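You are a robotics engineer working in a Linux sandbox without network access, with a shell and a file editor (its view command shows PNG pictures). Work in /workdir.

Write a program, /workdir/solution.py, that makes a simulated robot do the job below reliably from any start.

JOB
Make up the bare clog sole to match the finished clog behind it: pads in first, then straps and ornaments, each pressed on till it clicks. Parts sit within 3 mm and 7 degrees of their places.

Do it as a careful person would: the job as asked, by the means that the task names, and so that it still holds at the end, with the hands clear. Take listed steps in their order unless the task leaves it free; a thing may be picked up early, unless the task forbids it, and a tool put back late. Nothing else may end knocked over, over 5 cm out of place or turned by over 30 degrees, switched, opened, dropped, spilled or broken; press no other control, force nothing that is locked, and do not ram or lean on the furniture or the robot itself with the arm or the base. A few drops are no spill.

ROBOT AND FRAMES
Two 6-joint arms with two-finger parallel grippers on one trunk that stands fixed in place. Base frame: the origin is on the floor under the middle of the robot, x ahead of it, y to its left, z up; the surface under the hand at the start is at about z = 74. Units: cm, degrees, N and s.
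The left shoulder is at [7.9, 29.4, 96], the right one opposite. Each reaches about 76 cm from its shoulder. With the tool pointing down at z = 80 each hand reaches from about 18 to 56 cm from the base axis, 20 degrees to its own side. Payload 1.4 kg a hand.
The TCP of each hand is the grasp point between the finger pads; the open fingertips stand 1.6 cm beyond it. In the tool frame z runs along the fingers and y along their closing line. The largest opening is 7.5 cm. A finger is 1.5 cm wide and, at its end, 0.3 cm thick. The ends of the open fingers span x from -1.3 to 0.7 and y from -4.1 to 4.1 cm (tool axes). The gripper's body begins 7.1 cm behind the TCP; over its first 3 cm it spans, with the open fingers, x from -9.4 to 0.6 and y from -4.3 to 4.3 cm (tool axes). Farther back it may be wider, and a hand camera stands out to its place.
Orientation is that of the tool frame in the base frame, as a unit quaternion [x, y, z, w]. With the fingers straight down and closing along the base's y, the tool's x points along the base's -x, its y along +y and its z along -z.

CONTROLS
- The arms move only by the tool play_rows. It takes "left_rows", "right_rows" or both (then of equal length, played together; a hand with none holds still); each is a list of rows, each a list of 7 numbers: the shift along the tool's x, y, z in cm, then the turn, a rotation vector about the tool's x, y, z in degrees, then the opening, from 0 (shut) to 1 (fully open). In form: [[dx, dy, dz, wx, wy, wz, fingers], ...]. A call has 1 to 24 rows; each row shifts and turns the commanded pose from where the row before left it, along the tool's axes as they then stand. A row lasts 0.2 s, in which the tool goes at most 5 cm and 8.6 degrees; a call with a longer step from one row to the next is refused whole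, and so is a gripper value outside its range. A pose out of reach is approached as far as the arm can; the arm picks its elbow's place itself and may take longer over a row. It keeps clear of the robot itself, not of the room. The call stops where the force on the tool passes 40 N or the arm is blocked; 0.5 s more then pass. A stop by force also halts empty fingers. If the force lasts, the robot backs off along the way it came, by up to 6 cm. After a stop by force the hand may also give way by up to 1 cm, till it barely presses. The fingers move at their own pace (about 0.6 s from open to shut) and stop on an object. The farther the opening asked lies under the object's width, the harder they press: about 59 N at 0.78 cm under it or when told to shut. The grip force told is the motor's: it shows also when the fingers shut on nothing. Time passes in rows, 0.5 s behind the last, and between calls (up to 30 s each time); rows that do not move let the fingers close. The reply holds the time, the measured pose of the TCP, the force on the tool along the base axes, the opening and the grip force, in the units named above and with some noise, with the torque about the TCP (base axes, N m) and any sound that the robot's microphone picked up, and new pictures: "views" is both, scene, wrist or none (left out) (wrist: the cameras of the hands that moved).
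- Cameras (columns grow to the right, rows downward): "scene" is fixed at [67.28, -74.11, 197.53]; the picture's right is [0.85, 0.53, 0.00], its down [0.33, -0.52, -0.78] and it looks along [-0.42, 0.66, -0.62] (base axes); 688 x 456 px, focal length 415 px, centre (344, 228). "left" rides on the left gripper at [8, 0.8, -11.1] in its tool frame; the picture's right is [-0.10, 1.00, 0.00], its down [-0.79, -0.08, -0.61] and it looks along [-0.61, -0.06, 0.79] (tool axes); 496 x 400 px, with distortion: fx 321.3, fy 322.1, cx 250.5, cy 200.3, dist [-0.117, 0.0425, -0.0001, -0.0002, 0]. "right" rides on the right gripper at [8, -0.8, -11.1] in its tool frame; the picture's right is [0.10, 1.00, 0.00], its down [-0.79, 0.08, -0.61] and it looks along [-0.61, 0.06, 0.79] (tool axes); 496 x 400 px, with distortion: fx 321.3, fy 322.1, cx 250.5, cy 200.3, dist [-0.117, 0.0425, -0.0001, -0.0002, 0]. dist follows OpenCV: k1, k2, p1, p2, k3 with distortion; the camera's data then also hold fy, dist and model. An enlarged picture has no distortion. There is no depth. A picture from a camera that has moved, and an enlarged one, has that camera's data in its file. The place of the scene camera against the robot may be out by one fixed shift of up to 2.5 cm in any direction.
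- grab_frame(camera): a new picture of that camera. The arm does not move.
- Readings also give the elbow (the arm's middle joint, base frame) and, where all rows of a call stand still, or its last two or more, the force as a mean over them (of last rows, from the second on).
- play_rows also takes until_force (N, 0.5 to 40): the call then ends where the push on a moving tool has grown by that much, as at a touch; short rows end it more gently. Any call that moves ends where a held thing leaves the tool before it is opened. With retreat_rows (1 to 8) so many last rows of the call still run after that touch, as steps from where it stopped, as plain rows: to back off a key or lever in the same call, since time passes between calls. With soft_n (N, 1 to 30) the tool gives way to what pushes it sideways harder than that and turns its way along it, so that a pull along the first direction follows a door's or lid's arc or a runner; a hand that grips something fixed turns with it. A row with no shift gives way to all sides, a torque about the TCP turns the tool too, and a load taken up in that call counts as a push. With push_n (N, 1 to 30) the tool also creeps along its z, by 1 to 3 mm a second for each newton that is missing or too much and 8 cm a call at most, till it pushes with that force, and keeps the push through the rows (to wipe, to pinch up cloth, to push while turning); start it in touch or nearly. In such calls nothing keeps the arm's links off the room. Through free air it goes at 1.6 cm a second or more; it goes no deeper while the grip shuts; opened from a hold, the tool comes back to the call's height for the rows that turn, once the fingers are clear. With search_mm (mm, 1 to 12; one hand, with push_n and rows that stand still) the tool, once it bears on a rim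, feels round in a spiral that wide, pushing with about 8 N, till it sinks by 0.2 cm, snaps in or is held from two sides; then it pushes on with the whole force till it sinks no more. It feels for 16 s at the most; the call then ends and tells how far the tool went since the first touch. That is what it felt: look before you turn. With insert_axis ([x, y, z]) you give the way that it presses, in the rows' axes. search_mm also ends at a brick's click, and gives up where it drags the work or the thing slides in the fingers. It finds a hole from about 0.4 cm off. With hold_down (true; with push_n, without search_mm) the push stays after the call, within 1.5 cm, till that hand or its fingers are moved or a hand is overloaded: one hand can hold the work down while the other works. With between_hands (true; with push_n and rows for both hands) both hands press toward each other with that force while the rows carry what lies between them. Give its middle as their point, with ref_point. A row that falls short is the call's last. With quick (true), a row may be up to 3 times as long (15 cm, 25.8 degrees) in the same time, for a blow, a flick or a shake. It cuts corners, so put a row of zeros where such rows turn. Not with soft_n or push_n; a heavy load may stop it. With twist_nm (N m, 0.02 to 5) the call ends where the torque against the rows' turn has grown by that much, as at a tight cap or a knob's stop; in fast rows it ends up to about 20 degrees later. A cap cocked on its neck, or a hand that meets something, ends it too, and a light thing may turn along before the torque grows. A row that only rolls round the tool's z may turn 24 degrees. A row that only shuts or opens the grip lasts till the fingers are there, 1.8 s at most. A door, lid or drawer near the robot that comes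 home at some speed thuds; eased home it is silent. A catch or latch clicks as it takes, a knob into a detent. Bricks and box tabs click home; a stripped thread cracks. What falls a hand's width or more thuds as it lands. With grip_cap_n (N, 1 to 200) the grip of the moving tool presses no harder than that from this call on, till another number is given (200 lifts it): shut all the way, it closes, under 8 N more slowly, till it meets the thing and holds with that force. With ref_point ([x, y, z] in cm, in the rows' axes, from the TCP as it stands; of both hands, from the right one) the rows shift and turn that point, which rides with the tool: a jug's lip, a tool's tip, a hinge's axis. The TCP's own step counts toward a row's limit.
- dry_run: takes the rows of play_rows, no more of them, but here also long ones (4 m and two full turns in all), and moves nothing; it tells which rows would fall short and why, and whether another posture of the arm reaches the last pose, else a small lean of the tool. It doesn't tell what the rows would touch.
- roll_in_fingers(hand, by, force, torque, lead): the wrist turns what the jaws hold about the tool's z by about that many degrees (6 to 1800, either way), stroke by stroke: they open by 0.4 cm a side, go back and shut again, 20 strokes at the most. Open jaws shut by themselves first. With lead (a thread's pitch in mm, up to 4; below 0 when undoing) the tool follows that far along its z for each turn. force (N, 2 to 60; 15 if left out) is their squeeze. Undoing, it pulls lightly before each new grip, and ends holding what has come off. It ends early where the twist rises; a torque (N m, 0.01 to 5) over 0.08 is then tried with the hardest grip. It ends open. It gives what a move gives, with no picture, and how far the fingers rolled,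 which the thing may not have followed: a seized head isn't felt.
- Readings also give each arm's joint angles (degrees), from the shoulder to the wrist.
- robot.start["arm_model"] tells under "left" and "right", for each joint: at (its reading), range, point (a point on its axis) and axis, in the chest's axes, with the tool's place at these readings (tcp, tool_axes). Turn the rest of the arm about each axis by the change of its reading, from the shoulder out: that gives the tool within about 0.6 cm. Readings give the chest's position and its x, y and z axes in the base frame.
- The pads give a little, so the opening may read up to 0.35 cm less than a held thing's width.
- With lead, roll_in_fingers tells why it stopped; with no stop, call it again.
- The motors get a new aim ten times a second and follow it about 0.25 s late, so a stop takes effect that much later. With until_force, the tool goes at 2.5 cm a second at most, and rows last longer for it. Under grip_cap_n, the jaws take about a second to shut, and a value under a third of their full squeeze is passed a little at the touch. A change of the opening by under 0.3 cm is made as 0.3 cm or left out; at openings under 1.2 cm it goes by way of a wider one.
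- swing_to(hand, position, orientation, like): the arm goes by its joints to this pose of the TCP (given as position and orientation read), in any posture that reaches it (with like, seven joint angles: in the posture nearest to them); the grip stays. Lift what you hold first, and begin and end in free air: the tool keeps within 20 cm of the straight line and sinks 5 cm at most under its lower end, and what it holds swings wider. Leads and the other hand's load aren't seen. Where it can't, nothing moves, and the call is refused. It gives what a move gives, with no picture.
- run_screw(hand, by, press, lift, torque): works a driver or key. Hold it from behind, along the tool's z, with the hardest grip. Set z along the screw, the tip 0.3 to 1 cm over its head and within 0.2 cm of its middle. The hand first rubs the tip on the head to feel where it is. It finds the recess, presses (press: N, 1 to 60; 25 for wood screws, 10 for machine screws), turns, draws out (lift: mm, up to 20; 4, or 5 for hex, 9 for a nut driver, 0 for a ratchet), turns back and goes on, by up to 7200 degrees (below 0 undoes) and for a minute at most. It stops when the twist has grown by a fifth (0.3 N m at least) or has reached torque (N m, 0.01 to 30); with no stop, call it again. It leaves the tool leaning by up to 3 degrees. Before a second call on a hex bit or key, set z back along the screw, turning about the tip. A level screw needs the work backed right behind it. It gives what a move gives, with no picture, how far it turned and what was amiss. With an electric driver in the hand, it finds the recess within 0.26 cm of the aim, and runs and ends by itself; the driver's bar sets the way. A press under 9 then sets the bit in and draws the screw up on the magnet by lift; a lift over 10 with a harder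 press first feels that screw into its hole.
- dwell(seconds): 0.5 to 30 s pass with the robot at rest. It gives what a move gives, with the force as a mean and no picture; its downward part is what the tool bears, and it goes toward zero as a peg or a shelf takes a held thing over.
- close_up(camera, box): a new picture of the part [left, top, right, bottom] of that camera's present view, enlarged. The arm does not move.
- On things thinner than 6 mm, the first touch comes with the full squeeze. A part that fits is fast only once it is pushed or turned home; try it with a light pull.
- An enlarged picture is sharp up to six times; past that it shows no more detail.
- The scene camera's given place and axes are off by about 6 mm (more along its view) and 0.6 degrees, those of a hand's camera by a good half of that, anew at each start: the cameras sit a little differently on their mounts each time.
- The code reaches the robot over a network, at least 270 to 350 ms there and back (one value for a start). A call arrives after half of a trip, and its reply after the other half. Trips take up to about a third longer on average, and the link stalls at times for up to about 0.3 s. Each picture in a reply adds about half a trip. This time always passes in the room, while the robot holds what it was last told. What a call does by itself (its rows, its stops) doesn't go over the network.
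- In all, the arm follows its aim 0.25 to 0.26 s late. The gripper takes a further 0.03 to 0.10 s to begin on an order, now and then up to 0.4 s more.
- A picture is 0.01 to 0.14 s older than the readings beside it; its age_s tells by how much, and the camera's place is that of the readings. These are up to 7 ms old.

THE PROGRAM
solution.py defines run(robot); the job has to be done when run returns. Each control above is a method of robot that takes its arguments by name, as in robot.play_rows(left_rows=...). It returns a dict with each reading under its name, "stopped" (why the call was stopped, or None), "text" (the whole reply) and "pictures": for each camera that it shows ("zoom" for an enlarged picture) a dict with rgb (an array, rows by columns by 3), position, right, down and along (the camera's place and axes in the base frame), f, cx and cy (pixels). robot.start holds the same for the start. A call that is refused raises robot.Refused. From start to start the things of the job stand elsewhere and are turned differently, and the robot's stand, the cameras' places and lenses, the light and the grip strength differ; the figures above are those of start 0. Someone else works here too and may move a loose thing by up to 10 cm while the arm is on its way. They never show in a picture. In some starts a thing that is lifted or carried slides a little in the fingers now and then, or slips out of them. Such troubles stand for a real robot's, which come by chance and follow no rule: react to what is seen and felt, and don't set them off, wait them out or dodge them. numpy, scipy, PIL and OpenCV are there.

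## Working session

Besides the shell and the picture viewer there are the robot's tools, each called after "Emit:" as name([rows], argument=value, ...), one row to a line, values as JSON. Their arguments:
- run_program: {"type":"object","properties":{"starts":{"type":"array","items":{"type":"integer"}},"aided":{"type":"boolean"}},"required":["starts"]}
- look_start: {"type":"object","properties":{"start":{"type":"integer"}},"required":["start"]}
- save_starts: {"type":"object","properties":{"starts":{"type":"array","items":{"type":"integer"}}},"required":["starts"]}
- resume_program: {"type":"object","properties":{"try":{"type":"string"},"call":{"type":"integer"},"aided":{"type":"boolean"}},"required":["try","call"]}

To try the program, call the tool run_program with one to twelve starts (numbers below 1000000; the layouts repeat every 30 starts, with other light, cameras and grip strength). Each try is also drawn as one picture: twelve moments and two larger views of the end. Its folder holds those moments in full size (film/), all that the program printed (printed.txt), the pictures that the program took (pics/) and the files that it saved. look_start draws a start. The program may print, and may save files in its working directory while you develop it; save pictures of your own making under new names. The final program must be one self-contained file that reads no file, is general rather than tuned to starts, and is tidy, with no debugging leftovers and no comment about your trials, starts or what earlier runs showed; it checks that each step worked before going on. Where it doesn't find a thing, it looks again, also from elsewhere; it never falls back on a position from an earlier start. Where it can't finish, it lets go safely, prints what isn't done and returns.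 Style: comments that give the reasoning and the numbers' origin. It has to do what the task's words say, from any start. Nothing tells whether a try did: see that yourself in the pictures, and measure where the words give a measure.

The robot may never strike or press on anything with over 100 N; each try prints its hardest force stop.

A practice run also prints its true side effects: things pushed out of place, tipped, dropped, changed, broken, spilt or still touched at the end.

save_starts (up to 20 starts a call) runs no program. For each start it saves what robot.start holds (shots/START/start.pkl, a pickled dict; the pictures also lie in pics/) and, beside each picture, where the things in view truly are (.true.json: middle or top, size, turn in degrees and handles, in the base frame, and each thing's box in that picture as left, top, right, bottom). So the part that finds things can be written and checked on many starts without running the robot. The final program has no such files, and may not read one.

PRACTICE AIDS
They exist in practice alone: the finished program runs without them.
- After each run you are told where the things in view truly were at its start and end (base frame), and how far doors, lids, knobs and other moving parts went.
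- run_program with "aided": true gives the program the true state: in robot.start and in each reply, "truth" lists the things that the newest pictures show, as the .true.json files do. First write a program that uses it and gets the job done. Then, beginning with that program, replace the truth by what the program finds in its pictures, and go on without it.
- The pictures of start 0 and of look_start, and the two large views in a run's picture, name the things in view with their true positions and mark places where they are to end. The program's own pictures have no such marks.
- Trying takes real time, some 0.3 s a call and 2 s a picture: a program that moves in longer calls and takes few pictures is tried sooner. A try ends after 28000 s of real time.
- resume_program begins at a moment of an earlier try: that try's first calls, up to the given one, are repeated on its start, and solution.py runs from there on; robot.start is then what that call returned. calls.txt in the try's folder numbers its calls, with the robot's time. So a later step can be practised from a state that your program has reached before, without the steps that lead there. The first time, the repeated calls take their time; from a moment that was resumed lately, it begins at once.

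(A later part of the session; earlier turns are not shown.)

```bash
cd /workdir && cat src/a_base.py src/d_arm.py
```

```text
"""Make up a clog: two pads, three straps, three ornaments, each pressed home on the bare sole.

The fits have 0.5 mm of play while the arms are off by a centimetre, so nothing is placed by
dead reckoning. Every part and the sole have a small 3-D model that is fitted to the hand camera's
pictures; part and seat are measured in the same picture and the difference is steered to zero.
Units are cm, degrees and newtons. A pose is a 4 x 4 matrix.
"""
import cv2
import numpy as np
from scipy.optimize import least_squares
from scipy.spatial.transform import Rotation


class Setback(Exception):
    """A step didn't work out; the part is looked for afresh and tried again."""


# ----------------------------------------------------------------------------- geometry


def rot(vector):
    """Rotation matrix of a rotation vector in degrees."""
    return cv2.Rodrigues(np.radians(np.asarray(vector, float)))[0]


def rotvec(matrix):
    return Rotation.from_matrix(matrix[:3, :3]).as_rotvec(degrees=True)


def pose(matrix=None, place=(0, 0, 0)):
    out = np.eye(4)
    if matrix is not None:
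        out[:3, :3] = matrix[:3, :3]
    out[:3, 3] = place
    return out


def shift(x=0.0, y=0.0, z=0.0):
    return pose(None, (x, y, z))


def turn(x=0.0, y=0.0, z=0.0):
    return pose(rot((x, y, z)))


def step(six):
    """Pose from a shift and a rotation vector, the order of a row of play_rows."""
    return pose(rot(six[3:]), six[:3])


def unstep(matrix):
    return np.r_[matrix[:3, 3], rotvec(matrix)]


def inv(matrix):
    return pose(matrix[:3, :3].T, -matrix[:3, :3].T @ matrix[:3, 3])


def difference(goal, now):
    """Shift and turn, in the base axes, that take one pose to another."""
    return np.r_[goal[:3, 3] - now[:3, 3], rotvec(goal[:3, :3] @ now[:3, :3].T)]


def apply(matrix, points):
    return np.asarray(points, float) @ matrix[:3, :3].T + matrix[:3, 3]


def unit(vectors):
    return vectors / (np.linalg.norm(vectors, axis=-1, keepdims=True) + 1e-12)


def heading(matrix, axis=0):
    """Direction of one of a pose's axes, seen from above."""
    return np.degrees(np.arctan2(matrix[1, axis], matrix[0, axis]))


def lean(matrix):
    """Angle between a pose's z and the vertical."""
    return np.degrees(np.arccos(np.clip(matrix[2, 2], -1, 1)))


def level(matrix):
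    """The pose with the axis that is nearest to the vertical made vertical."""
    up = matrix[:3, np.abs(matrix[2, :3]).argmax()]
    return pose(rot(np.degrees(np.cross(up, (0, 0, np.sign(up[2]))))) @ matrix[:3, :3], matrix[:3, 3])


def slid_to_height(place, eye, z):
    """A thing seen from `eye`, moved along the line of sight to a height: the picture can hardly tell the two apart."""
    ray = place[:3, 3] - eye
    return shift(*ray * (z - place[2, 3]) / ray[2]) @ place


def wrap(angle, period=360.0):
    return (angle + period / 2) % period - period / 2


def nearest_rotation(matrix):
    u, _, v = np.linalg.svd(matrix)
    return u @ v


def along_line(points, gap):
    """Points about `gap` apart on a polyline, with its direction at each."""
    points = np.asarray(points, float)
    pieces = np.diff(points, axis=0)
    ends = np.r_[0, np.cumsum(np.linalg.norm(pieces, axis=1))]
    count = max(1, round(ends[-1] / gap))
    at = (np.arange(count) + 0.5) * ends[-1] / count
    i = np.searchsorted(ends, at) - 1
    return points[i] + pieces[i] * ((at - ends[i]) / np.diff(ends)[i])[:, None], unit(pieces[i])


def ellipse(a, b, count=48):
    angle = np.linspace(0, 2 * np.pi, count, endpoint=False)
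    return np.c_[a * np.cos(angle), b * np.sin(angle)]


# ----------------------------------------------------------------------------- the arms

FULL_OPENING = 7.5
TIP = 1.6                          # the fingertips stand this far beyond the TCP
JOINTS = [0, 1, 3, 4, 5, 6]        # the third of the seven listed joints never moves
# Measured by pressing on the bench and by slow sweeps to and fro: a joint's stiffness (N m per
# degree), its backlash behind the reading, and how far its command must lead before it moves.
STIFFNESS = np.radians([80, 80, 80, 10, 10, 10])
BACKLASH = np.array([0.14, 0.03, 0.01, 0.04, 0.09, 0.06])
DEAD_BAND = np.array([0.27, 0.68, 0.42, 0.38, 0.5, 0.4]) + BACKLASH
NIMBLE = np.array([0.3, 0.3, 0.35, 1, 1, 1])      # how freely each joint is used for small steps
CAMERA_AT = (8.7, 0, -12)          # the middle of the camera's case, in the tool's frame
TOUCH = 3.0                        # in free air, friction alone reads as up to 2 N of downward force
UP = np.array([0, 0, 1.0])
DOWN = turn(y=180)                 # the tool pointing down, its camera towards the robot


class Fingers:
    """The two fingers, in the tool's frame."""

    # Height, front, back and thickness of a finger's sections, from its outline in the hand camera.
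    SECTIONS = ((TIP, 0.6, -0.8, 0.24), (-1.23, 0.62, -2.66, 0.74), (-6.0, 0.63, -5.77, 2.7))

    def __init__(self, gap):
        inner = gap / 2 + 0.025
        self.solids = [Solid([[(front, side * inner, z), (front, side * (inner + thick), z),
                               (back, side * (inner + min(thick, 0.3)), z), (back, side * inner, z)]
                              for z, front, back, thick in self.SECTIONS]) for side in (-1, 1)]
        box = np.array([(1, 1), (-1, 1), (-1, -1), (1, -1)]) * (5.2, max(inner + 3.3, 4.8)) + (-4.3, 0)
        self.body = Solid.prism(box, [(-9, 1), (-5.5, 1)])
        # Balls (x, y, z, radius) that cover the fingers, the gripper's body and the camera on its stalk.
        balls = []
        for z in (1.3, 0.6, -0.3, -1.3, -2.8, -4.4, -6.0):
            back, thick = np.interp(-z, [-TIP, 1.23, 6], [-0.8, -3.0, -8.0]), np.interp(-z, [-TIP, 1.23, 6], [.5, .8, 2.7])
            balls += [(x, side * (inner + thick / 2), z, thick / 2)
                      for side in (-1, 1) for x in np.linspace(back + thick / 2, 0.6 - thick / 2, 3)]
        balls += [(x, y, -8.6, 1.6) for x in (-7.8, -4.4, -1) for y in (-2.9, 0, 2.9)]
        balls += [(-4.4, 0, z, 4.0) for z in (-12, -16, -20)]
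        self.balls = np.array(balls + [(*CAMERA_AT, 1.7), (5.5, 0, -13.5, 1.5), (2, 0, -14, 1.5)])

    @classmethod
    def lowest(cls, tool):
        """Where the shut fingers' ends touch a level surface: at their middle, or at a corner if the tool leans."""
        corners = apply(tool, [(x, 0, TIP) for x in cls.SECTIONS[0][1:3]])
        share = np.clip(0.5 + (corners[1, 2] - corners[0, 2]) / 0.2, 0, 1)
        return share * corners[0] + (1 - share) * corners[1]

    def look_for(self, cues, seen_at):
        others = cues.hidden
        cues.hidden = cv2.dilate(self.body.paint(cues.view, seen_at, cues.view.blank()), np.ones((41, 41)))
        for solid in self.solids:
            cues.outline(solid, seen_at, "finger")
        cues.hidden = others

    def paint(self, view, seen_at, mask):
        for solid in self.solids + [self.body]:
            solid.paint(view, seen_at, mask)
        return mask


def told_camera(picture):
    return pose(nearest_rotation(np.transpose([picture[axis] for axis in ("right", "down", "along")])), picture["position"])


class Shot:
    """A hand camera's picture together with the state of the arm that took it."""

    def __init__(self, arm, picture):
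        self.arm, self.view = arm, View(picture)
        self.joints, self.fingers = arm.q, Fingers(max(arm.gap, 0.0))
        self.part, self.held = arm.part, arm.held

    @property
    def camera(self):
        return self.arm.tool(self.joints) @ self.arm.mount

    def hidden(self, others=(), margin=3):
        """Mask of what the hand covers, and of what other things (thing, pose in the base frame) cover."""
        mask, to_camera = self.fingers.paint(self.view, inv(self.arm.mount), self.view.blank()), inv(self.camera)
        if self.part:
            self.part.paint(self.view, inv(self.arm.mount) @ self.held, mask)
        for thing, place in others:
            if apply(to_camera, place[:3, 3])[2] > 6:
                thing.paint(self.view, to_camera @ place, mask)
        return cv2.dilate(mask, np.ones((2 * margin + 1,) * 2))

    def sight(self, frame=np.eye(4), others=()):
        return self.view, self.hidden(others), frame


class Arm:
    """One arm. It is steered by its joint angles, since its errors (offsets, friction, give) lie there.

    `q` are the angles as read and `aim` as commanded. Poses are true ones: they include the offsets
    of the joints and of the arm's foot, and the camera's mount, that calibration finds.
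    """

    def __init__(self, robot, side):
        self.robot, self.side = robot, side
        start = robot.start
        model = start["arm_model"][side]
        chest = pose(np.transpose(start["chest axes"]), start["chest position"])
        self.zero, self.range = np.array(model["at"])[JOINTS], np.array(model["range"])[JOINTS]
        self.points = apply(chest, np.array(model["point"])[JOINTS])
        self.axes = unit(np.array(model["axis"])[JOINTS] @ chest[:3, :3].T)
        self.flange = chest @ pose(nearest_rotation(np.transpose(model["tool_axes"])), model["tcp"])
        self.offsets, self.foot, self.bias = np.zeros(6), np.zeros(3), np.zeros(6)
        self.q = self.aim = self.zero
        self.opening = FULL_OPENING
        self.part, self.held = None, None       # what it holds, and that part's pose in the tool's frame
        self.grip_gap = 0.0                     # the fingers' gap when they had shut on it
        self.clicked = self.stopped = False
        self.read(start)
        self.aim = self.first = self.q
        self.given_mount = self.mount = inv(self.chain(self.q)[0]) @ told_camera(start["pictures"][side])

    def links(self, angles):
        """The tool's pose, and a point on each joint's axis with its direction."""
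        matrix, place, points, axes = np.eye(3), np.zeros(3), [], []
        for point, axis, angle in zip(self.points, self.axes, angles - self.zero):
            points.append(matrix @ point + place)
            axes.append(matrix @ axis)
            matrix = matrix @ rot(axis * angle)
            place = points[-1] - matrix @ point
        return pose(matrix, place) @ self.flange, points, axes

    def chain(self, angles):
        """The tool's pose, and its shift and turn (base axes) for a degree of each joint."""
        tool, points, axes = self.links(angles)
        return tool, np.c_[np.radians(np.cross(axes, tool[:3, 3] - points)), axes].T

    def true_chain(self, q):
        tool, rates = self.chain(q + self.offsets)
        tool[:3, 3] += self.foot
        return tool, rates

    def correct(self, values):
        """Take on six joint offsets, a step of the camera's mount, and how far off the TCP was read at the start."""
        self.offsets, self.mount = values[:6], self.given_mount @ step(values[6:12])
        self.foot = values[12:] + (self.chain(self.first)[0] - self.chain(self.first + self.offsets)[0])[:3, 3]

    def allows(self, q, margin):
        """Whether the arm can take these angles with `margin` degrees to spare."""
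        tool, points, _ = self.links(q)
        upper, camera = unit(points[2] - points[1]), apply(tool, CAMERA_AT) - points[1]
        # Near its full stretch the elbow can't steer the tool any more. Folded up, it brings the
        # camera to the upper arm, and the robot halts when their middles are 5 cm apart.
        return ((q > self.range[:, 0] + margin).all() and (q < self.range[:, 1] - margin).all()
                and q[2] > 16 + 2.5 * margin
                and np.linalg.norm(camera - upper * np.clip(camera @ upper, -6, 26)) > 6 + margin / 3)

    def tool(self, q=None):
        return self.true_chain(self.q if q is None else q)[0]

    def bearing(self, point):
        return np.degrees(np.arctan2(point[1] - self.points[0, 1], point[0] - self.points[0, 0]))

    def solve(self, goal, near=None, margin=4.0):
        """Readings at which the tool has this pose; None if that is within `margin` degrees of a joint's end."""
        if near is None:
            bearing = self.bearing(goal[:3, 3])
            near = (bearing * self.axes[0, 2], 35, 80, 55, 90, wrap(heading(goal, 1) - 90 - bearing))
        q, weights = np.array(near), np.array([1, 1, 1, 0.3, 0.3, 0.3])
        for _ in range(14):
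            tool, rates = self.true_chain(q)
            miss, rates = difference(goal, tool) * weights, rates * weights[:, None]
            if np.linalg.norm(miss) < 0.002:
                return q if self.allows(q, margin) else None
            change = np.linalg.solve(rates.T @ rates + 1e-5 * np.eye(6), rates.T @ miss)
            q = q + change * min(1, 25 / np.abs(change).max())
        return None

    def read(self, reply):
        """Take in a reply. Joint angles and the tool's pose are both rounded, so they are merged."""
        side = self.side
        q = np.array(reply[side + "_joint angles"])[JOINTS]
        told = pose(Rotation.from_quat(reply[side + "_orientation"]).as_matrix(), reply[side + "_position"])
        tool, rates = self.chain(q)
        weights = 0.05 / np.array([0.012, 0.012, 0.012, 0.06, 0.06, 0.06])
        rates, miss = rates * weights[:, None], difference(told, tool) * weights
        q = q + np.linalg.solve(rates.T @ rates + np.eye(6), rates.T @ miss)
        self.q = np.clip(self.q, q - BACKLASH, q + BACKLASH)
        self.gap = reply[side + "_grip_width"]
        self.load = reply[side + "_wrist_force"][2]        # how hard the tool bears down
        self.listen(reply)

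    def listen(self, reply):
        self.clicked |= any(sound in str(reply.get("heard")) for sound in ("snap", "click"))
        return reply

    def play(self, aims, opening=None, **options):
        """Command these joint angles, a row each; gives the last reply."""
        self.opening = self.opening if opening is None else float(np.clip(opening, 0, FULL_OPENING))
        aims = list(aims)
        while aims:
            rows, last = [], self.aim
            while aims and len(rows) < 24:
                share = 1.0
                while True:      # a row may go 5 cm and 8.6 degrees
                    aim = last + share * (aims[0] - last)
                    row = unstep(inv(self.chain(last)[0]) @ self.chain(aim)[0])
                    if np.linalg.norm(row[:3]) < 4.8 and np.linalg.norm(row[3:]) < 8.4:
                        break
                    share *= 0.7
                if share == 1.0:
                    aims.pop(0)
                rows.append([*map(float, row), self.opening / FULL_OPENING])
                last = aim
            reply = self.robot.play_rows(**{self.side + "_rows": rows}, **options)
            self.aim = last
            self.read(reply)
            self.stopped = reply["stopped"] or "out of reach" in reply["text"]
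            if self.stopped:     # the robot has then put its command where the tool is
                self.aim, self.bias, aims = self.q, np.zeros(6), []
            if self.part and self.gap < 0.5 * self.grip_gap:
                self.part.lose(self.tool()[:3, 3])
                self.part = None
                raise Setback("it slipped out of the fingers")
        return reply

    def lead(self):
        """Where each command lies in its joint's dead band, from -1 to 1."""
        return np.clip((self.aim - self.q - self.bias) / DEAD_BAND, -1, 1)

    def follow(self, path, opening=None, fine=False):
        """Go through these angles, each command leading by the joint's dead band.

        Left at the edge of their bands, shoulder and elbow may break loose later and sink a stretched
        arm by 2 cm. So their commands end inside, unless it is a `fine` move and more is to come.
        """
        start, lead, aims = self.q, self.lead(), []
        for before, q in zip([start] + path, path):
            lead = np.clip(lead + (q - before) / 0.06, -1, 1)
            aims.append(q + self.bias + lead * DEAD_BAND)
        self.play(aims if fine else aims + [aims[-1], aims[-1] - lead * DEAD_BAND * (0, 0.8, 0.8, 0, 0, 0)], opening)
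        if fine and not self.stopped:
            # A joint that has moved shows where the middle of its dead band lies in this posture.
            moved = (np.abs(self.q - start) > 0.2) & (np.abs(lead) == 1)
            self.bias = self.bias + 0.3 * moved * np.clip(path[-1] - self.q, -1.5, 1.5)

    def line(self, goal, pace):
        """Readings along the straight way to a pose, `pace` cm apart; None if a part of it is out of reach."""
        here, q, path = self.tool(), self.q, []
        way = unstep(inv(here) @ goal)
        count = int(np.ceil(max(np.linalg.norm(way[:3]) / pace, np.linalg.norm(way[3:]) / (3 * pace), 1)))
        for i in range(count):
            q = self.solve(here @ step(way * (i + 1) / count), q, margin=1.0)
            if q is None:
                return None
            path.append(q)
        return path

    def glide(self, goal, pace=1.0, fine=True):
        path = self.line(goal, pace)
        if path is None:
            raise Setback("a straight move is out of reach")
        self.follow(path, fine=fine)

    def nudge(self, goal, force=0.0):
        """A small step of the command towards a pose, and so much more force downwards.

        While it moves, the arm wavers by about a millimetre, which a stretched elbow turns into several.
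        So the steps are short, and the nimble wrist does more of them than the sticky shoulder, at the
        price of a degree or so of lean. A joint that has to move also takes up a third of its dead band.
        """
        tool, rates = self.true_chain(self.q)
        miss, weights = difference(goal, tool), 1 / np.array([0.03, 0.03, 0.03, 0.3, 0.3, 0.15])
        for part, most in ((miss[:2], 0.15), (miss[2:3], 0.15), (miss[3:], 1.0)):
            part *= min(0.7, most / (np.linalg.norm(part) + 1e-9))
        weighted = rates * weights[:, None]
        change = np.linalg.solve(weighted.T @ weighted + np.diag(1 / NIMBLE ** 2), weighted.T @ (weights * miss))
        needed = np.abs(change) * np.linalg.norm(rates[:3], axis=0) > 0.03
        change += needed * (np.sign(change) - self.lead()) * DEAD_BAND / 3
        self.play([self.aim + change + self.push_lead(tool[:3, 3], force * -UP)])

    def relax(self):
        """Bring the commands well inside the dead bands, so that nothing jumps when the fingers shut or open."""
        self.play([self.q + self.bias + 0.6 * self.lead() * DEAD_BAND] * 2)

    def settle_at(self, goal):
        """Come to rest within 2 mm of a pose and 1 mm of its height (1.7 mm if it is hard); tells whether it did."""
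        relaxed = False
        for tolerance in np.linspace(0.08, 0.17, 50):
            miss = difference(goal, self.tool())
            there = abs(miss[2]) < tolerance and np.linalg.norm(miss[:2]) < 0.2
            if there and relaxed or self.load > 3 * TOUCH:
                return there
            relaxed = there
            self.relax() if there else self.nudge(goal)
        return False

    def touch_down(self, farthest):
        """Go straight down till the tool bears on something; tells whether it did within so many cm."""
        start, fell = self.tool(), np.inf
        for _ in range(40):
            sunk = start[2, 3] - self.tool()[2, 3]
            if self.load > TOUCH and fell < 0.07 or self.clicked or sunk > farthest:
                break
            self.nudge(shift(z=-sunk - 0.3) @ start)
            fell = start[2, 3] - self.tool()[2, 3] - sunk
        return self.load > TOUCH

    def press(self, point, hardest):
        """Bear down on a point, 3 N harder at a time, till it clicks; then ease off.

        The robot gives up once its command leads by 14 cm or 22 degrees, which a leaning tool at full
        stretch reaches at 20 N. So the last of the force is given a little along the fingers, which
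        loads the wrist less; at a quarter of the downward force it doesn't slide the sole.
        """
        base, along = self.aim, self.tool()[:3, 2] * (1, 1, 0)
        leads = [self.push_lead(point, 0.7 * max(force - 10, 0) * along - force * UP) for force in range(3, hardest + 1, 3)]
        eased = base - leads[0] * 0.7
        for lead in leads:
            if self.clicked:
                break
            self.play([base + lead] * 2)
            if self.stopped:
                return
        self.play([self.aim + (eased - self.aim) * share for share in (0.4, 0.7, 1, 1)])

    def push_lead(self, point, force):
        """How far the commands must lead for the tool to bear on a point with just this force."""
        tool, rates = self.true_chain(self.q)
        moment = np.cross(point - tool[:3, 3], force) / 100
        return (np.degrees(rates[:3]).T @ force / 100 + rates[3:].T @ moment) / STIFFNESS

    def set_fingers(self, opening):
        self.play([self.aim] * 5, opening)      # they take 0.6 s, and may start 0.4 s late

    def shoot(self):
        """A picture at rest. Without the two still rows it may show the end of the move before."""
        return Shot(self, self.play([self.aim] * 2, views="wrist")["pictures"][self.side])

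    def zoom(self, shot, point, width):
        """An enlarged picture, `width` cm across, around a point that `shot` shows."""
        seen = apply(inv(shot.camera), point)
        size = shot.view.size * np.clip(width * shot.view.focal[0] / seen[2] / shot.view.size[0], 0.2, 1)
        corner = np.clip(shot.view.project(seen) - size / 2, 0, shot.view.size - size)
        box = [int(k) for k in (*corner, *(corner + size))]
        return Shot(self, self.listen(self.robot.close_up(camera=self.side, box=box))["pictures"]["zoom"])


def calibrate(arms, sightings, finger_fits):
    """Fit each arm's offsets and its camera's mount; returns the sole's pose and the worst miss.

    Every sighting (shot, fit) shows the same level sole of known height. The spreads are those of the
    robot's description: a wrist some degrees off, a camera some millimetres and half a degree, and
    the fingertips some millimetres.
    """
    spread = np.repeat([0.8, 2.5, 0.35, 0.4, 0.45], 3)
    noise = np.array([0.05, 0.05, 0.05, 0.17, 0.17, 0.12])
    first = sightings[-1][0].camera @ sightings[-1][1].pose

    def misses(x):
        for arm, values in zip(arms, x[3:].reshape(len(arms), -1) * spread):
            arm.correct(values)
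        sole = shift(x[0], x[1], BENCH_Z + SOLE_HEIGHT) @ turn(z=x[2])
        out = [unstep(inv(sole) @ shot.camera @ fit.pose) / noise for shot, fit in sightings]
        # The fingers' outline ties the camera to the fingertips much better than it tells a turn.
        out += [unstep(shift(z=-TIP) @ arm.mount @ fit.pose @ shift(z=TIP)) / (0.015, 0.015, 0.015, 0.5, 0.5, 0.3)
                for arm, fit in finger_fits]
        return np.concatenate(out + [x[3:]])

    result = least_squares(misses, np.r_[first[:2, 3], heading(first), np.zeros(len(spread) * len(arms))],
                           loss="soft_l1", f_scale=2.0, max_nfev=25)
    left = misses(result.x)[:6 * len(sightings)].reshape(-1, 6) * noise
    x, y, yaw = result.x[:3]
    return shift(x, y, BENCH_Z + SOLE_HEIGHT) @ turn(z=yaw), np.linalg.norm(left[:, :3], axis=1).max()
```

```bash
cd /workdir && cat src/f_plan.py
```

```text
# ----------------------------------------------------------------------------- planning

HOVER = 2.5          # the last look before a grip or a fit is from this far above it
BACK_OUT = 3.0       # having let go, the fingers first draw back this far along their length


class Block:
    """A box that is only ever in the way."""

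    def __init__(self, place, low, high):
        self.pose, self.boxes = place, [(np.array(low), np.array(high))]
        corners = np.array([(high[0], high[1]), (low[0], high[1]), (low[0], low[1]), (high[0], low[1])])
        self.paint = Solid.prism(corners, [(low[2], 1), (high[2], 1)]).paint


def gap_between(thing, balls):
    """The least gap between a thing's boxes and balls (x, y, z, radius in the base frame)."""
    points, gap = apply(inv(thing.pose), balls[:, :3]), np.inf
    for low, high in thing.boxes:
        out = np.maximum(low - points, points - high)
        gap = min(gap, (np.linalg.norm(np.maximum(out, 0), axis=1) + np.minimum(out.max(1), 0) - balls[:, 3]).min())
    return gap


class Bench:
    """What is known to lie where."""

    def __init__(self):
        self.pads, self.straps, self.ornaments = make_parts()
        self.parts = self.pads + self.straps + self.ornaments
        self.sole = Sole(self.parts)
        self.pattern = []         # the riser and the finished clog on it
        self.mat = np.zeros((WORK_AREA[1] - WORK_AREA[0]).astype(int), np.uint8)      # 1 cm cells seen to be mat
        self.mat_outline = None
        # The plate that the arms stand on and the mast, as the scene camera shows them.
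        self.robot = [Block(np.eye(4), (-20, -48, 80), (11, 48, 92)), Block(np.eye(4), (-20, -4, 80), (3, 4, 200))]
        # Things may be moved unseen, so hands travel above them all: at first above the finished clog.
        self.ceiling = BENCH_Z + RISER[2] + CLOG_HEIGHT

    def things(self, *without):
        return [t for t in [self.sole] + self.parts + self.pattern if t.pose is not None and t not in without]

    def known(self, *without):
        return [(thing, thing.pose) for thing in self.things(*without)]

    def in_recess(self, part):
        """Whether it is a pad that lies near enough to its seat to have sunk in, at least on one side."""
        return isinstance(part, Pad) and np.linalg.norm((self.sole.pose @ part.seat - part.pose)[:2, 3]) < 1.5

    def loose(self):
        return [part for part in self.parts if not part.seated]

    def clearance(self, balls, *without):
        return min(gap_between(thing, balls) for thing in self.things(*without) + self.robot)

    def in_front(self, thing, place, shot):
        """The known things that may hide some of a thing at this place from the camera."""
        ends, eye = apply(place, thing.solid.points[::5]), shot.camera[:3, 3]
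        ends = ends[ends[:, 2] > ends[:, 2].mean()]
        points = np.vstack([eye + share * (ends - eye) for share in np.linspace(0.3, 0.97, 16)])
        return [(other, other.pose) for other in self.things(thing)
                if gap_between(other, np.c_[points, np.zeros(len(points))]) < 0]

    def note_mat(self, shot):
        cells = np.moveaxis(np.indices(self.mat.shape), 0, -1) + WORK_AREA[0] + 0.5
        points = apply(inv(shot.camera), np.dstack([cells, np.full(self.mat.shape, BENCH_Z)]))
        pixels = shot.view.project(points)
        seen = shot.view.holds(pixels) & (np.linalg.norm(points[..., :2], axis=-1) < points[..., 2])
        self.mat |= seen & (sample(colour_mask(shot, "mat") & (1 - shot.hidden()), pixels) > 0)
        cells = np.argwhere(cv2.erode(self.mat, np.ones((3, 3))))
        if len(cells):
            self.mat_outline = cv2.convexHull((cells + WORK_AREA[0] + 0.5).astype(np.float32))

    def beyond_mat(self, points):
        """How far the farthest of these points lies outside the mat. There stand other people's things."""
        return max((-cv2.pointPolygonTest(self.mat_outline, tuple(map(float, p[:2])), True) for p in points), default=0)


def moved_balls(place, balls):
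    return np.c_[apply(place, balls[:, :3]), balls[:, 3]]


def part_balls(part):
    return np.c_[part.solid.points[::5], np.zeros(len(part.solid.points[::5]))]


def grip_from_above(tilt, lowest, band):
    """Tool pose whose fingers close along y, reach down to `lowest`, and bear on a band of heights around x = 0."""
    tool = turn(y=-tilt) @ DOWN
    (z0, front, back0, _), (z1, _, back1, _) = Fingers.SECTIONS[:2]
    along, across = (k.ravel() for k in np.mgrid[0:1:30j, 0:1:15j])
    width = front - back0 - (back1 - back0) * along
    face = apply(tool, np.c_[front - across * width, 0 * along, z0 + (z1 - z0) * along])
    rise = lowest - face[:, 2].min()
    bearing = (face[:, 2] + rise > band[0]) & (face[:, 2] + rise < band[1])
    return shift(-np.average(face[bearing, 0], weights=width[bearing]), 0, rise) @ tool


class Grasp:
    """A way to hold a part: the tool's pose in the part's frame, the width held and the opening before."""

    def __init__(self, tool, width):
        self.tool, self.width, self.opening = tool, width, width and min(width + 1.6, FULL_OPENING)

    def spun(self, angle):
        return Grasp(turn(z=angle) @ self.tool, self.width)

    def centred(self, held):
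        """Where a part that stood at `held` in the tool's frame is once the fingers have shut on it."""
        x, _, z, _, pitch, _ = unstep(held @ self.tool)
        return step((x, 0, z, 0, pitch, 0)) @ inv(self.tool)


def top_grasps(part, tilt):
    """The grips for seating a part. They leave free as much of a pad or ornament as has to go in first."""
    if isinstance(part, Strap):      # across the crown, so that both feet are pushed alike
        return [Grasp(turn(z=90) @ grip_from_above(tilt, part.height - 1.3, (part.height - 0.4, part.height)), part.width)]
    if isinstance(part, Pad):
        tool = grip_from_above(tilt, 0.42, (0, part.height))
        return [Grasp(tool, part.width), Grasp(turn(z=90) @ tool, part.length)]
    return [Grasp(turn(z=spin) @ grip_from_above(tilt, 0.22, (0, part.height)), part.width)
            for spin in range(0, part.symmetry, 30)]


def short_grasps(strap, tilt):
    """Grips across a strap short of its crown, which reach that much farther. They won't do for pressing it home."""
    return [Grasp(shift(0, -short, -0.1 * short ** 2) @ grasp.tool, grasp.width)
            for grasp in top_grasps(strap, tilt) for short in (0.8, 1.6)]


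def leg_grasp(strap, side, facing, tilt):
    """The grip on the straight part of one leg of a lying strap."""
    tool = shift(1.2, side * strap.half_span) @ turn(z=facing) @ grip_from_above(tilt, 1.0, (0, 2))
    return Grasp(inv(LYING) @ tool, 0.4)


class Move:
    """One arm takes a part and brings it to `to`: a pose in the sole's frame, or else one on the mat."""

    def __init__(self, kind, arm, grasp, to):
        self.kind, self.arm, self.grasp, self.to = kind, arm, grasp, to      # the kind is seat, carry or drag


def best_first(ways):
    return sorted((way for way in ways if way[0] < np.inf), key=lambda way: way[0])


class Planner:
    """Chooses the arm and the grip. The tool can only lean about its closing line, which keeps the
    fingers flat on the part; leaning forwards adds up to 17 cm of reach."""

    TILTS = (-16, -8, 0, 8, 16, 23, 30, 35, 39, 43, 47)      # at 47 degrees the camera is 2 cm above the mat
    STRAP_TILTS = TILTS + (52, 57)                            # a strap is held higher up
    # A lying strap is taken with the tool leaning 46 degrees over its crown, and turned up till it is
    # 6 degrees short of upright: that leaves the camera, then the gripper, 2 cm above the mat. It
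    # drops the rest by itself, as the highest strap does from anywhere within 15 degrees.
    RIGHTING_TILT = 46
    NEARLY_UP = shift(x=1) @ turn(y=6) @ shift(x=-1)
    AWKWARD = 12.0            # the cost of a grip with the arm all but stretched
    EXTRA_MOVE = 4.0          # the cost of putting a part down and taking it up again

    def __init__(self, arms, bench):
        self.arms, self.bench = arms, bench
        self.failed = []      # moves with the present part that went wrong; the next had better differ

    def cost(self, arm, part, place, grasp, slack=False):
        """How awkward it is to hold the part there, coming from above and backing out; infinite if impossible.

        A plan keeps margins in hand; with `slack`, as it is carried out, they may be used up.
        """
        tool, margin, least_gap = place @ grasp.tool, *((1.0, -0.3) if slack else (4.0, 0.15))
        q, backed = arm.solve(tool, None, margin), tool @ shift(z=-BACK_OUT)
        around = [] if q is None else [arm.solve(at, q, margin) for at in (shift(z=HOVER) @ tool, backed)]
        if q is None or any(angles is None for angles in around):
            return np.inf
        elbow = min(angles[2] for angles in around + [q])      # near 0 the arm is stretched, and clumsy
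        # A part on the mat may be seen a few millimetres too high or low, but the hand goes by the part.
        under = [self.bench.sole, getattr(part, "strap", None)] if place[2, 3] > BENCH_Z + 2 else []
        raised = shift(z=0 if under else BENCH_Z - apply(place, part.solid.points)[:, 2].min())
        balls = np.vstack([moved_balls(raised @ at, Fingers(grasp.opening).balls) for at in (tool, backed)])
        gap = min(self.bench.clearance(balls, part, *under), (balls[:, 2] - BENCH_Z - balls[:, 3])[balls[:, 3] > 1].min() - 1)
        if gap < least_gap:
            return np.inf
        outside = self.bench.beyond_mat(balls[(balls[:, 3] > 1.4) & (balls[:, 2] - balls[:, 3] < BENCH_Z + 7)])
        view = np.linspace(apply(shift(z=HOVER) @ tool, CAMERA_AT), apply(tool, (0, 0, TIP - 0.5)), 12)[1:-1]
        hidden = self.bench.clearance(np.c_[view, np.full(len(view), 0.3)], part, *under) < 0
        failures = sum(move.arm is arm and abs(lean(move.grasp.tool) - lean(grasp.tool)) < 3 for move in self.failed)
        return ((max(55 - elbow, 0) / 12) ** 2 + (q[5] / 90) ** 2 + ((q[4] - 90) / 35) ** 2 + (180 - lean(tool)) / 20
                + 2 * max(1 - gap, 0) + max(outside - 2, 0) + 6 * hidden + 2 * failures)

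    def cheapest(self, arm, part, place, grasp):
        """The cost and turn of the best of the part's like-looking headings."""
        return min((self.cost(arm, part, place @ turn(z=spin), grasp), spin) for spin in range(0, 360, part.symmetry))

    def ways_to_hold(self, part, place, tilts, grasps=top_grasps):
        """(cost, arm, grasp) for an upright part, the cheapest first. An oval held by its ends is apt to spin out."""
        return best_first((cost + grasp.width - part.width, arm, grasp.spun(spin)) for arm in self.arms for tilt in tilts
                          for grasp in grasps(part, tilt) for cost, spin in [self.cheapest(arm, part, place, grasp)])

    def ways_to_take_lying(self, strap, place, facings, tilts):
        grasps = [leg_grasp(strap, side, facing, tilt) for side in (-1, 1) for facing in facings for tilt in tilts]
        return best_first((self.cost(arm, strap, place, grasp), arm, grasp) for arm in self.arms for grasp in grasps)

    def ways_to_touch(self, part, point, tilts):
        """Ways to set the shut fingertips on a point of a part. With the camera turned aside they reach farthest."""
        ways = []
        for arm in self.arms:
            for tilt, yaw in ((a, b) for a in tilts for b in (0, -45, 45, -90, 90)):
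                tool = turn(z=arm.bearing(point)) @ turn(y=-tilt) @ turn(z=yaw) @ DOWN
                grasp = Grasp(inv(part.pose) @ shift(*(point - Fingers.lowest(tool))) @ tool, 0)
                ways.append((self.cost(arm, part, part.pose, grasp), arm, grasp))
        return best_first(ways)

    def for_pressing(self, ways):
        """A leaning tool sees the seat badly and can't press hard, so here its lean counts for more."""
        return best_first((cost + ((180 - lean(grasp.tool)) / 19) ** 3, arm, grasp) for cost, arm, grasp in ways)

    def ways_to_seat(self, part):
        return self.for_pressing(self.ways_to_hold(part, self.bench.sole.pose @ part.seat, self.TILTS))

    def straight_home(self, part, place, seatings):
        """The cost and the best single move from there to the part's seat."""
        best = (np.inf, None)
        for cost, arm, grasp in seatings:
            if cost < best[0]:
                more, spin = self.cheapest(arm, part, place, grasp)
                if cost + more < best[0]:
                    best = (cost + more, Move("seat", arm, grasp.spun(spin), part.seat @ turn(z=-spin)))
        return best

    def to_the_mat(self, part, start, ways, rest, onward):
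        """The cost and the best move to a free spot of the mat, `onward` being the cost of going on from there."""
        sole, best, usable = self.bench.sole, (np.inf, None), 0
        spots = [start] + [np.array((x, y)) for x in range(24, 60, 4) for y in range(-24, 44, 4)]

        def detour(spot):       # both arms work best 35 cm from their shoulders
            return (np.linalg.norm(spot - start) / 20 + np.linalg.norm(spot - sole.pose[:2, 3]) / 40
                    + sum(max(np.linalg.norm(spot - arm.points[0, :2]) - 42, 0) for arm in {way[1] for way in ways[:1]}) / 6)

        for spot in sorted(spots, key=detour) if ways else []:
            if self.bench.clearance(np.array([(*spot, BENCH_Z + 1, 0)]), part) < 4:
                continue
            options = []
            for yaw in range(0, 360, 30):
                place = shift(*spot, BENCH_Z) @ turn(z=yaw) @ rest
                balls = moved_balls(place, part_balls(part))
                if self.bench.clearance(balls, part) > 2.5 and self.bench.beyond_mat(balls[::4]) < 0:
                    options += [(cost + self.cost(arm, part, place, grasp), Move("carry", arm, grasp, place))
                                for cost, arm, grasp in ways[:3]]
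            options = [(cost + detour(spot) + onward(move.to), move)
                       for cost, move in sorted(options, key=lambda option: option[0])[:6] if cost < np.inf]
            best = min([best] + options, key=lambda option: option[0])
            usable += any(cost < np.inf for cost, _ in options)
            if usable == 8:
                break
        return best

    def way_to_drag(self, part):
        """A move that drags a flat part over the mat, under the fingertips, to where it is easier to take."""
        def trouble(place):
            holds = self.ways_to_hold(part, place, self.TILTS[2::2])
            return (min([way[0] for way in holds] + [30])
                    + min(np.linalg.norm((place[:3, 3] - arm.points[0])[:2]) for arm in self.arms) / 2)

        best = (trouble(part.pose) - 1, None)
        near = (-max(part.width / 2 - 1.2, 0), 0, part.height)      # 1.2 inside its near edge, so that it trails
        ways = self.ways_to_touch(part, part.pose[:3, 3] + near, self.STRAP_TILTS[2:])
        for direction in range(0, 360, 20):
            usable = ways[:8]
            for length in range(2, 13, 2):
                place = shift(*rot((0, 0, direction)) @ (length, 0, 0)) @ part.pose
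                balls = moved_balls(place, part_balls(part))
                usable = [way for way in usable if self.cost(way[1], part, place, way[2]) < np.inf]
                if not usable or self.bench.clearance(balls, part) < 1 or self.bench.beyond_mat([place[:3, 3]]) > 3:
                    break
                if length % 4 == 0 or length == 2:
                    cost, arm, grasp = usable[0]
                    option = (trouble(place) + (cost - ways[0][0]) / 2 + length / 5, Move("drag", arm, grasp, place))
                    best = min(best, option, key=lambda option: option[0])
        return best[1]

    def next_move(self, part):
        start, seatings = part.pose[:2, 3], self.ways_to_seat(part)
        if not seatings:
            raise Setback("no arm reaches its seat")

        def home_from(place):
            return self.straight_home(part, place, seatings[:4])[0]

        def ways_to_right(place):
            return self.ways_to_take_lying(part, place, [180], [self.RIGHTING_TILT])

        if lean(part.pose) < 45:
            cost, move = self.straight_home(part, part.pose, seatings)
            if cost > seatings[0][0] + self.EXTRA_MOVE + 2:      # it may be better to hand it on by way of the mat
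                strap = isinstance(part, Strap)
                ways = self.ways_to_hold(part, part.pose, self.STRAP_TILTS if strap else self.TILTS)
                awkward = not ways or ways[0][0] > self.AWKWARD
                if awkward and strap:
                    ways = self.ways_to_hold(part, part.pose, self.STRAP_TILTS, short_grasps) or ways
                relay_cost, relay = self.to_the_mat(part, start, ways, np.eye(4), home_from)
                move = relay if relay_cost + self.EXTRA_MOVE / 2 < cost else move
                if awkward and not strap:
                    move = self.way_to_drag(part) or move
        else:
            ways = ways_to_right(part.pose)
            _, move = self.to_the_mat(part, start, ways, self.NEARLY_UP,
                                      lambda place: min(home_from(place @ inv(self.NEARLY_UP)), 40))
            if not move or ways[0][0] > self.AWKWARD:      # little room or reach to right it: lay it down elsewhere first
                ways = self.ways_to_take_lying(part, part.pose, [0, 180], self.TILTS)
                move = self.to_the_mat(part, start, ways, LYING, lambda place: min(
                    [way[0] for way in ways_to_right(place)], default=np.inf))[1] or move
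        if not move:
            raise Setback("no arm reaches it")
        return move

    def way_out(self, arm):
        """A move that puts down what the arm holds, standing or lying as it now hangs."""
        part, place = arm.part, arm.tool() @ arm.held
        ways = [(0, arm, Grasp(inv(arm.held), arm.gap))]
        for rest in sorted(part.rests + (self.NEARLY_UP,), key=lambda rest: abs(lean(rest) - lean(place))):
            _, move = self.to_the_mat(part, place[:2, 3], ways, rest, lambda place: 0)
            if move:
                return move
        raise Setback("there is nowhere to put it down")
```

```bash
cd /workdir && cat src/h_job.py
```

```text
# ----------------------------------------------------------------------------- the job


class Job(Survey):
    """Takes the parts one by one and presses them home."""

    def __init__(self, robot):
        super().__init__(robot)
        self.planner, self.refused = Planner(self.arms, self.bench), robot.Refused

    def way_down(self, arm, tool, opening=None):
        """Angles that lead from above the ceiling to HOVER above a pose of the tool."""
        q = arm.solve(shift(z=HOVER) @ tool, margin=1.0)
        if q is None:
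            raise Setback("it is out of reach")
        return self.way_up(arm, q, opening)[::-1]

    def approach(self, arm, tool, opening=None):
        """Go to where the way down to a pose begins, and check from there that all is as it was."""
        top = self.way_down(arm, tool, opening)[0]
        self.use(arm)
        self.travel(arm, top, opening)
        shot = arm.shoot()
        self.update(shot)
        return shot

    def descend(self, arm, part, place, grasp):
        if self.planner.cost(arm, part, place, grasp, slack=True) == np.inf:
            raise Setback("the way down is no longer free")
        way = self.way_down(arm, place @ grasp.tool)
        self.go(arm, way[1:] or way)
        return arm.shoot()

    def sight(self, part, shot, expected):
        """Refit a loose part. If it has been moved, the plan for it is void."""
        if part.pose is not None:
            others = self.bench.in_front(part, part.pose, shot)
            fit = fit_part(part, shot, part.pose, (0.7, 0.15, 0.5, 6), (14, 10, 6, 4, 3, 2), others)
            if fit.shown < 0.4:      # hidden from here, so the look before has to do
                return
            part.pose = self.confirm(part, shot, fit.place) if fit.merit > 0.2 else None
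            if part.pose is None and fit.score > 0.85:      # the hand's shadow may spoil its colour, but not its outline
                part.pose = fit.place
        if part.pose is None:
            part.lose(expected[:3, 3])
            self.scan(shot)
        if part.pose is None or np.linalg.norm((part.pose - expected)[:3, 3]) > 2:
            raise Setback("it was not where it had been seen")
        # Found afresh, it may have come out turned by a like-looking angle.
        spin = heading(inv(part.pose) @ expected)
        part.pose = level(part.pose) @ turn(z=spin - (0 if part.symmetry == 30 else wrap(spin, part.symmetry)))

    def see_sole(self, shot, spread=(1, 0.3, 0.7, 3), reaches=(20, 14, 10, 6, 4, 3, 2)):
        sole = self.bench.sole
        fit = fit_near(sole, shot, sole.pose, spread, reaches)
        if fit.score < 0.6:
            raise Setback("the sole was not where it had been seen")
        sole.put(fit.place)

    def see_held(self, arm, shot, slide, pivot):
        """Refit the part in the fingers. They fix it across their faces; along those it may slide and turn.

        An ornament is too small to show its distance, so its height stays as it was felt while that fits.
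        """
        part, tool = arm.part, inv(arm.mount)
        zoom = self.close_up(shot, part, arm.tool() @ arm.held)
        zoom.part = shot.part = None
        guess, axes = tool @ arm.held, tool @ turn(y=np.degrees(np.arctan2(arm.held[0, 2], arm.held[2, 2])))
        spread = (slide, 0.05, 0.005 if isinstance(part, Ornament) else slide, 0.5, pivot, 0.7)
        fit = Fit(part, [zoom.sight()], guess, axes, spread, (12, 8, 5, 3, 2))
        if fit.score < 0.75:
            slid = (0.6, 0.1, 0.6, 1, 10, 2)
            starts = [Fit(part, [shot.sight()], guess, axes, slid, (10, 6, 4, 3),
                          tool @ shift(z=1) @ turn(y=angle) @ shift(z=-1) @ arm.held).pose for angle in (0, -7, 7, -16, 16)]
            other = max((Fit(part, [zoom.sight()], guess, axes, slid, (8, 5, 3, 2), start) for start in starts),
                        key=lambda fit: fit.count)
            fit = other if other.count > 1.3 * fit.count else fit
        if fit.score < 0.3:
            raise Setback("it can't be made out in the fingers")
        shot.part = part
        shot.held = arm.held = arm.mount @ fit.pose
        return fit

    def feel_height(self, arm, part, grasp):
        """A flat part is held by its top 4 to 6 mm. To get that right, the fingertips touch what it lies on."""
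        arm.glide(shift(z=0.2) @ part.pose @ grasp.tool)
        touched, felt = arm.touch_down(2), Fingers.lowest(arm.tool())[2] - self.bench.in_recess(part) * part.depth / 2
        if not touched or abs(felt - part.pose[2, 3]) > 0.65:
            self.give_up(arm, part, grasp, "the fingers didn't come down beside it")
        part.pose[2, 3] = felt

    def give_up(self, arm, part, grasp, trouble):
        part.lose(arm.tool()[:3, 3])
        self.let_go(arm, grasp.opening)
        raise Setback(trouble)

    def come_over(self, part, move):
        """Come down to just above a loose part, looking at it twice on the way."""
        arm, grasp, planned = move.arm, move.grasp, part.pose
        arm.clicked = False
        self.sight(part, self.approach(arm, planned @ grasp.tool, grasp.opening), planned)
        self.sight(part, self.descend(arm, part, part.pose, grasp), part.pose)

    def touch(self, arm, part, grasp):
        arm.glide(shift(z=0.8) @ part.pose @ grasp.tool)
        arm.clicked = False
        if not arm.touch_down(1.6):
            raise Setback("the fingertips didn't meet it")

    def drag(self, part, move):
        """The fingertips grip a part better than the mat does. A command 0.6 cm too low keeps some 5 N on it."""
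        arm = move.arm
        self.come_over(part, move)
        self.touch(arm, part, move.grasp)
        way = shift(*(move.to - part.pose)[:2, 3], -0.6)
        part.lose(move.to[:3, 3])
        arm.glide(way @ arm.tool(), 0.5, fine=False)
        arm.glide(shift(z=HOVER) @ arm.tool())

    def pick(self, part, move):
        arm, grasp = move.arm, move.grasp
        self.come_over(part, move)
        if isinstance(part, Strap):
            arm.glide(part.pose @ grasp.tool)
        else:
            self.feel_height(arm, part, grasp)
        if not arm.settle_at(part.pose @ grasp.tool):
            self.give_up(arm, part, grasp, "the fingers didn't come to rest beside it")
        arm.set_fingers(0)
        part.handled = True
        # The pads give, so the gap reads up to 0.35 less than the width held.
        if not max(grasp.width - 0.45, 0.15) < arm.gap < grasp.width + 0.25:
            self.give_up(arm, part, grasp, "the fingers didn't shut on it as they should")
        arm.part, arm.held, arm.grip_gap = part, grasp.centred(inv(arm.tool()) @ part.pose), arm.gap
        place, part.pose = part.pose, None
        if self.bench.sole.bears(place):
            self.lift_off(arm, grasp)
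        arm.glide(shift(z=HOVER) @ place @ grasp.tool)
        self.see_held(arm, arm.shoot(), 0.15, 2)

    def lift_off(self, arm, grasp):
        """Lift the held part a little off the sole. If it is wedged, the sole comes along; then it is left in."""
        sole = self.bench.sole
        self.see_sole(arm.shoot())
        arm.glide(shift(z=1.3) @ arm.tool(), 0.3)
        fit = fit_near(sole, arm.shoot(), sole.pose, (0.3, 0.15, 0.4, 1), (8, 6, 4, 3, 2))
        if fit.score < 0.6 or fit.place[2, 3] - sole.pose[2, 3] > 0.35:
            arm.clicked = False
            arm.touch_down(2)
            self.give_up(arm, arm.part, grasp, "it is wedged in the sole")

    def let_go(self, arm, opening):
        arm.relax()
        arm.part = None
        arm.set_fingers(opening)
        arm.glide(arm.tool() @ shift(z=-BACK_OUT))

    def put_down(self, move):
        arm, part = move.arm, move.arm.part
        grasp = Grasp(inv(arm.held), arm.gap)
        self.approach(arm, move.to @ grasp.tool)
        if self.bench.clearance(moved_balls(move.to, part_balls(part))) < 1:
            raise Setback("the spot for it is no longer free")
        self.descend(arm, part, move.to, grasp)
        arm.glide(shift(z=0.8) @ move.to @ grasp.tool)
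        arm.clicked = False
        arm.touch_down(2)
        part.pose = level(arm.tool() @ arm.held)
        part.pose[2, 3] = level(move.to)[2, 3] if lean(move.to) > 45 else BENCH_Z
        self.let_go(arm, grasp.opening)

    def offset(self, arm, seat):
        """The held part's pose from its seat, as a step."""
        return unstep(inv(self.bench.sole.pose @ seat) @ arm.tool() @ arm.held)

    def feel_in(self, arm, seat):
        """Steer the part over its hole, bearing on the rim with about 3 N; tells whether it sank in."""
        part, sole, touches, resting = arm.part, self.bench.sole, 0, 0
        for i in range(60):
            if i % 5 == 0:
                shot = arm.shoot()
                self.see_held(arm, shot, 0.05, 0.7)
                self.see_sole(shot, (0.15, 0.1, 0.3, 0.5), (6, 4, 3, 2))
            off = self.offset(arm, seat)
            sunk = part.depth - off[2]
            # Heights are known to 0.15 cm only, so half the depth will do if it stays there. A pad can
            # jam aslant at that depth, so it is worked for longer.
            resting = resting + 1 if sunk > part.caught / 2 else 0
            if sunk > part.caught or resting > (18 if isinstance(part, Pad) else 6) or arm.clicked:
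                return True
            touching = arm.load > (0.6 if sunk > -0.2 else 1.2) * TOUCH
            touches += touching
            if touching and touches > 2 and sunk < -0.08 and isinstance(part, Ornament):
                # It bears on the stud, so it hangs lower in the fingers than it seemed to.
                tool, held = arm.tool(), arm.tool() @ arm.held
                arm.held = inv(tool) @ slid_to_height(held, apply(tool, arm.mount[:3, 3]), held[2, 3] + 0.5 * sunk)
            if touching and touches % 10 == 0:      # it may already hang in the chamfer, held by friction
                arm.press(apply(arm.tool(), arm.held[:3, 3]), 6)
                continue
            # If it doesn't find the hole where the pictures put it, it tries in a widening spiral.
            aside = turn(z=35 * touches)[:2, 0] * np.clip(0.012 * (touches - 4), 0, 0.25)
            if not touching:
                off[2] = off[2] - 0.3 if np.linalg.norm(off[:2] - aside) < 0.2 else part.depth + 0.1
            arm.nudge(sole.pose @ seat @ shift(*aside, off[2]) @ inv(arm.held), 0.6 * (TOUCH - arm.load) * touching)
        return False

    def seat(self, move):
        arm, part, sole = move.arm, move.arm.part, self.bench.sole

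        def above(height):
            return sole.pose @ move.to @ shift(z=part.depth + height)

        shot = self.approach(arm, above(0) @ inv(arm.held))
        self.see_held(arm, shot, 0.1, 1.5)
        self.see_sole(shot)
        self.see_sole(self.descend(arm, part, above(0), Grasp(inv(arm.held), arm.gap)), (0.3, 0.15, 0.4, 1), (10, 6, 4, 3, 2))
        arm.glide(above(0.4) @ inv(arm.held))
        arm.clicked = False
        found = self.feel_in(arm, move.to)
        if found:
            arm.touch_down(part.depth)
            if not isinstance(part, Pad):
                arm.press(apply(arm.tool(), arm.held[:3, 3]), 30)
        if not (found if isinstance(part, Pad) else arm.clicked):
            self.lift_off(arm, move.grasp)
            raise Setback("it didn't click" if found else "it didn't go into its hole")
        part.seated = True
        sole.put(sole.pose)
        self.let_go(arm, move.grasp.opening)
        part.done = arm.clicked

    def gauge(self, pad):
        """A pad's pose in its seat's frame, or None if it isn't near. One picture can't tell its height from its place."""
        sole, sights = self.bench.sole, []
        pad.seated = True
        sole.put(sole.pose)
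        for yaw in (50, -50):
            shot = self.look_at(apply(pad.pose, (0, 0, pad.height)), 23, yaw)
            if shot:
                self.see_sole(shot)
                zoom = shot.arm.zoom(shot, apply(pad.pose, (0, 0, pad.height)), 14)
                sights.append(zoom.sight(fit_near(sole, zoom, sole.pose, (0.2, 0.1, 0.3, 0.5), (6, 4, 3, 2)).pose @ pad.seat))
        fit = Fit(pad, sights, np.eye(4), np.eye(4), (0.5, 0.5, 0.5, 8, 8, 5), (22, 16, 12, 8, 5, 3, 2))
        return fit.pose if fit.score > 0.7 else None

    def press_pad(self, pad):
        """The fingers that hold a pad come to rest on the sole, so it is pressed afterwards, with their shut tips.

        It makes no click, so the cameras tell whether it is down. If it leans, its high side is pressed.
        """
        for presses in range(4):
            place = self.gauge(pad)
            if place is None or np.linalg.norm(place[:2, 3]) > 0.35 or abs(heading(place)) > 6:
                break
            rim = apply(place, pad.rim[0])
            high = rim[rim[:, 2].argmax()]
            if presses and high[2] - pad.height < 0.1 + 0.06 * presses and np.linalg.norm(place[:3, 3]) < 0.25:
                return True
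            point = apply(pad.pose, (*high[:2] * min(lean(place) / 5, 0.6), pad.height))
            ways = self.planner.for_pressing(self.planner.ways_to_touch(pad, point, Planner.TILTS))
            if presses == 3 or not ways:
                break
            _, arm, grasp = ways[0]
            self.see_sole(self.approach(arm, pad.pose @ grasp.tool, 0))
            self.see_sole(self.descend(arm, pad, pad.pose, grasp))
            self.touch(arm, pad, grasp)
            arm.press(Fingers.lowest(arm.tool()), 21)
            arm.glide(arm.tool() @ shift(z=-BACK_OUT))
        pad.lose(pad.pose[:3, 3])
        return False

    def free_hands(self):
        for arm in self.arms:
            if arm.part:
                self.put_down(self.planner.way_out(arm))
        return True

    def advance(self, part):
        """Make the next move with a part, from how things now are; tells whether it is then home."""
        self.free_hands()
        self.find_parts(part)
        if self.bench.in_recess(part) and self.press_pad(part):
            part.done = True
            return True
        self.find_parts(part)
        move = self.planner.next_move(part)
        self.planner.failed.append(move)
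        if move.kind == "drag":
            self.drag(part, move)
        else:
            self.pick(part, move)
            (self.seat if move.kind == "seat" else self.put_down)(move)
        self.planner.failed = [move for move in self.planner.failed[:-1] if move.kind == "seat"]
        return part.done

    def persist(self, name, attempt, times):
        """Repeat an attempt till it tells that it is done. A setback may have shifted the sole, so that is found afresh."""
        for _ in range(times):
            try:
                if self.sole_in_doubt:
                    self.find_sole()
                if attempt():
                    return
            except (Setback, self.refused) as trouble:
                print(f"{name}: {trouble}.")
                self.sole_in_doubt = True
        raise Setback(f"{name} is given up")

    def make_up_clog(self):
        bench = self.bench
        self.persist("The calibration", self.calibrate, 4)
        self.persist("The pattern", self.read_pattern, 3)
        # Low straps go before high ones, and so do their ornaments: then the fingers have most room.
        for part in bench.pads + bench.straps + sorted(bench.ornaments, key=lambda ornament: ornament.strap.height):
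            self.planner.failed = []
            self.persist("The " + part.name, lambda: self.advance(part), 16)

    def put_down_all(self):
        self.sole_in_doubt = False
        self.persist("Putting down", self.free_hands, 3)

    def park(self):
        self.use(None)


def run(robot):
    job = Job(robot)
    for stage in (job.make_up_clog, job.put_down_all, job.park):
        try:
            stage()
        except (Setback, robot.Refused) as trouble:
            print(f"{trouble}.")
    left = [part.name for part in job.bench.parts if not part.done]
    print("Not done: " + ", ".join(left) + "." if left else "The clog is made up.")
```

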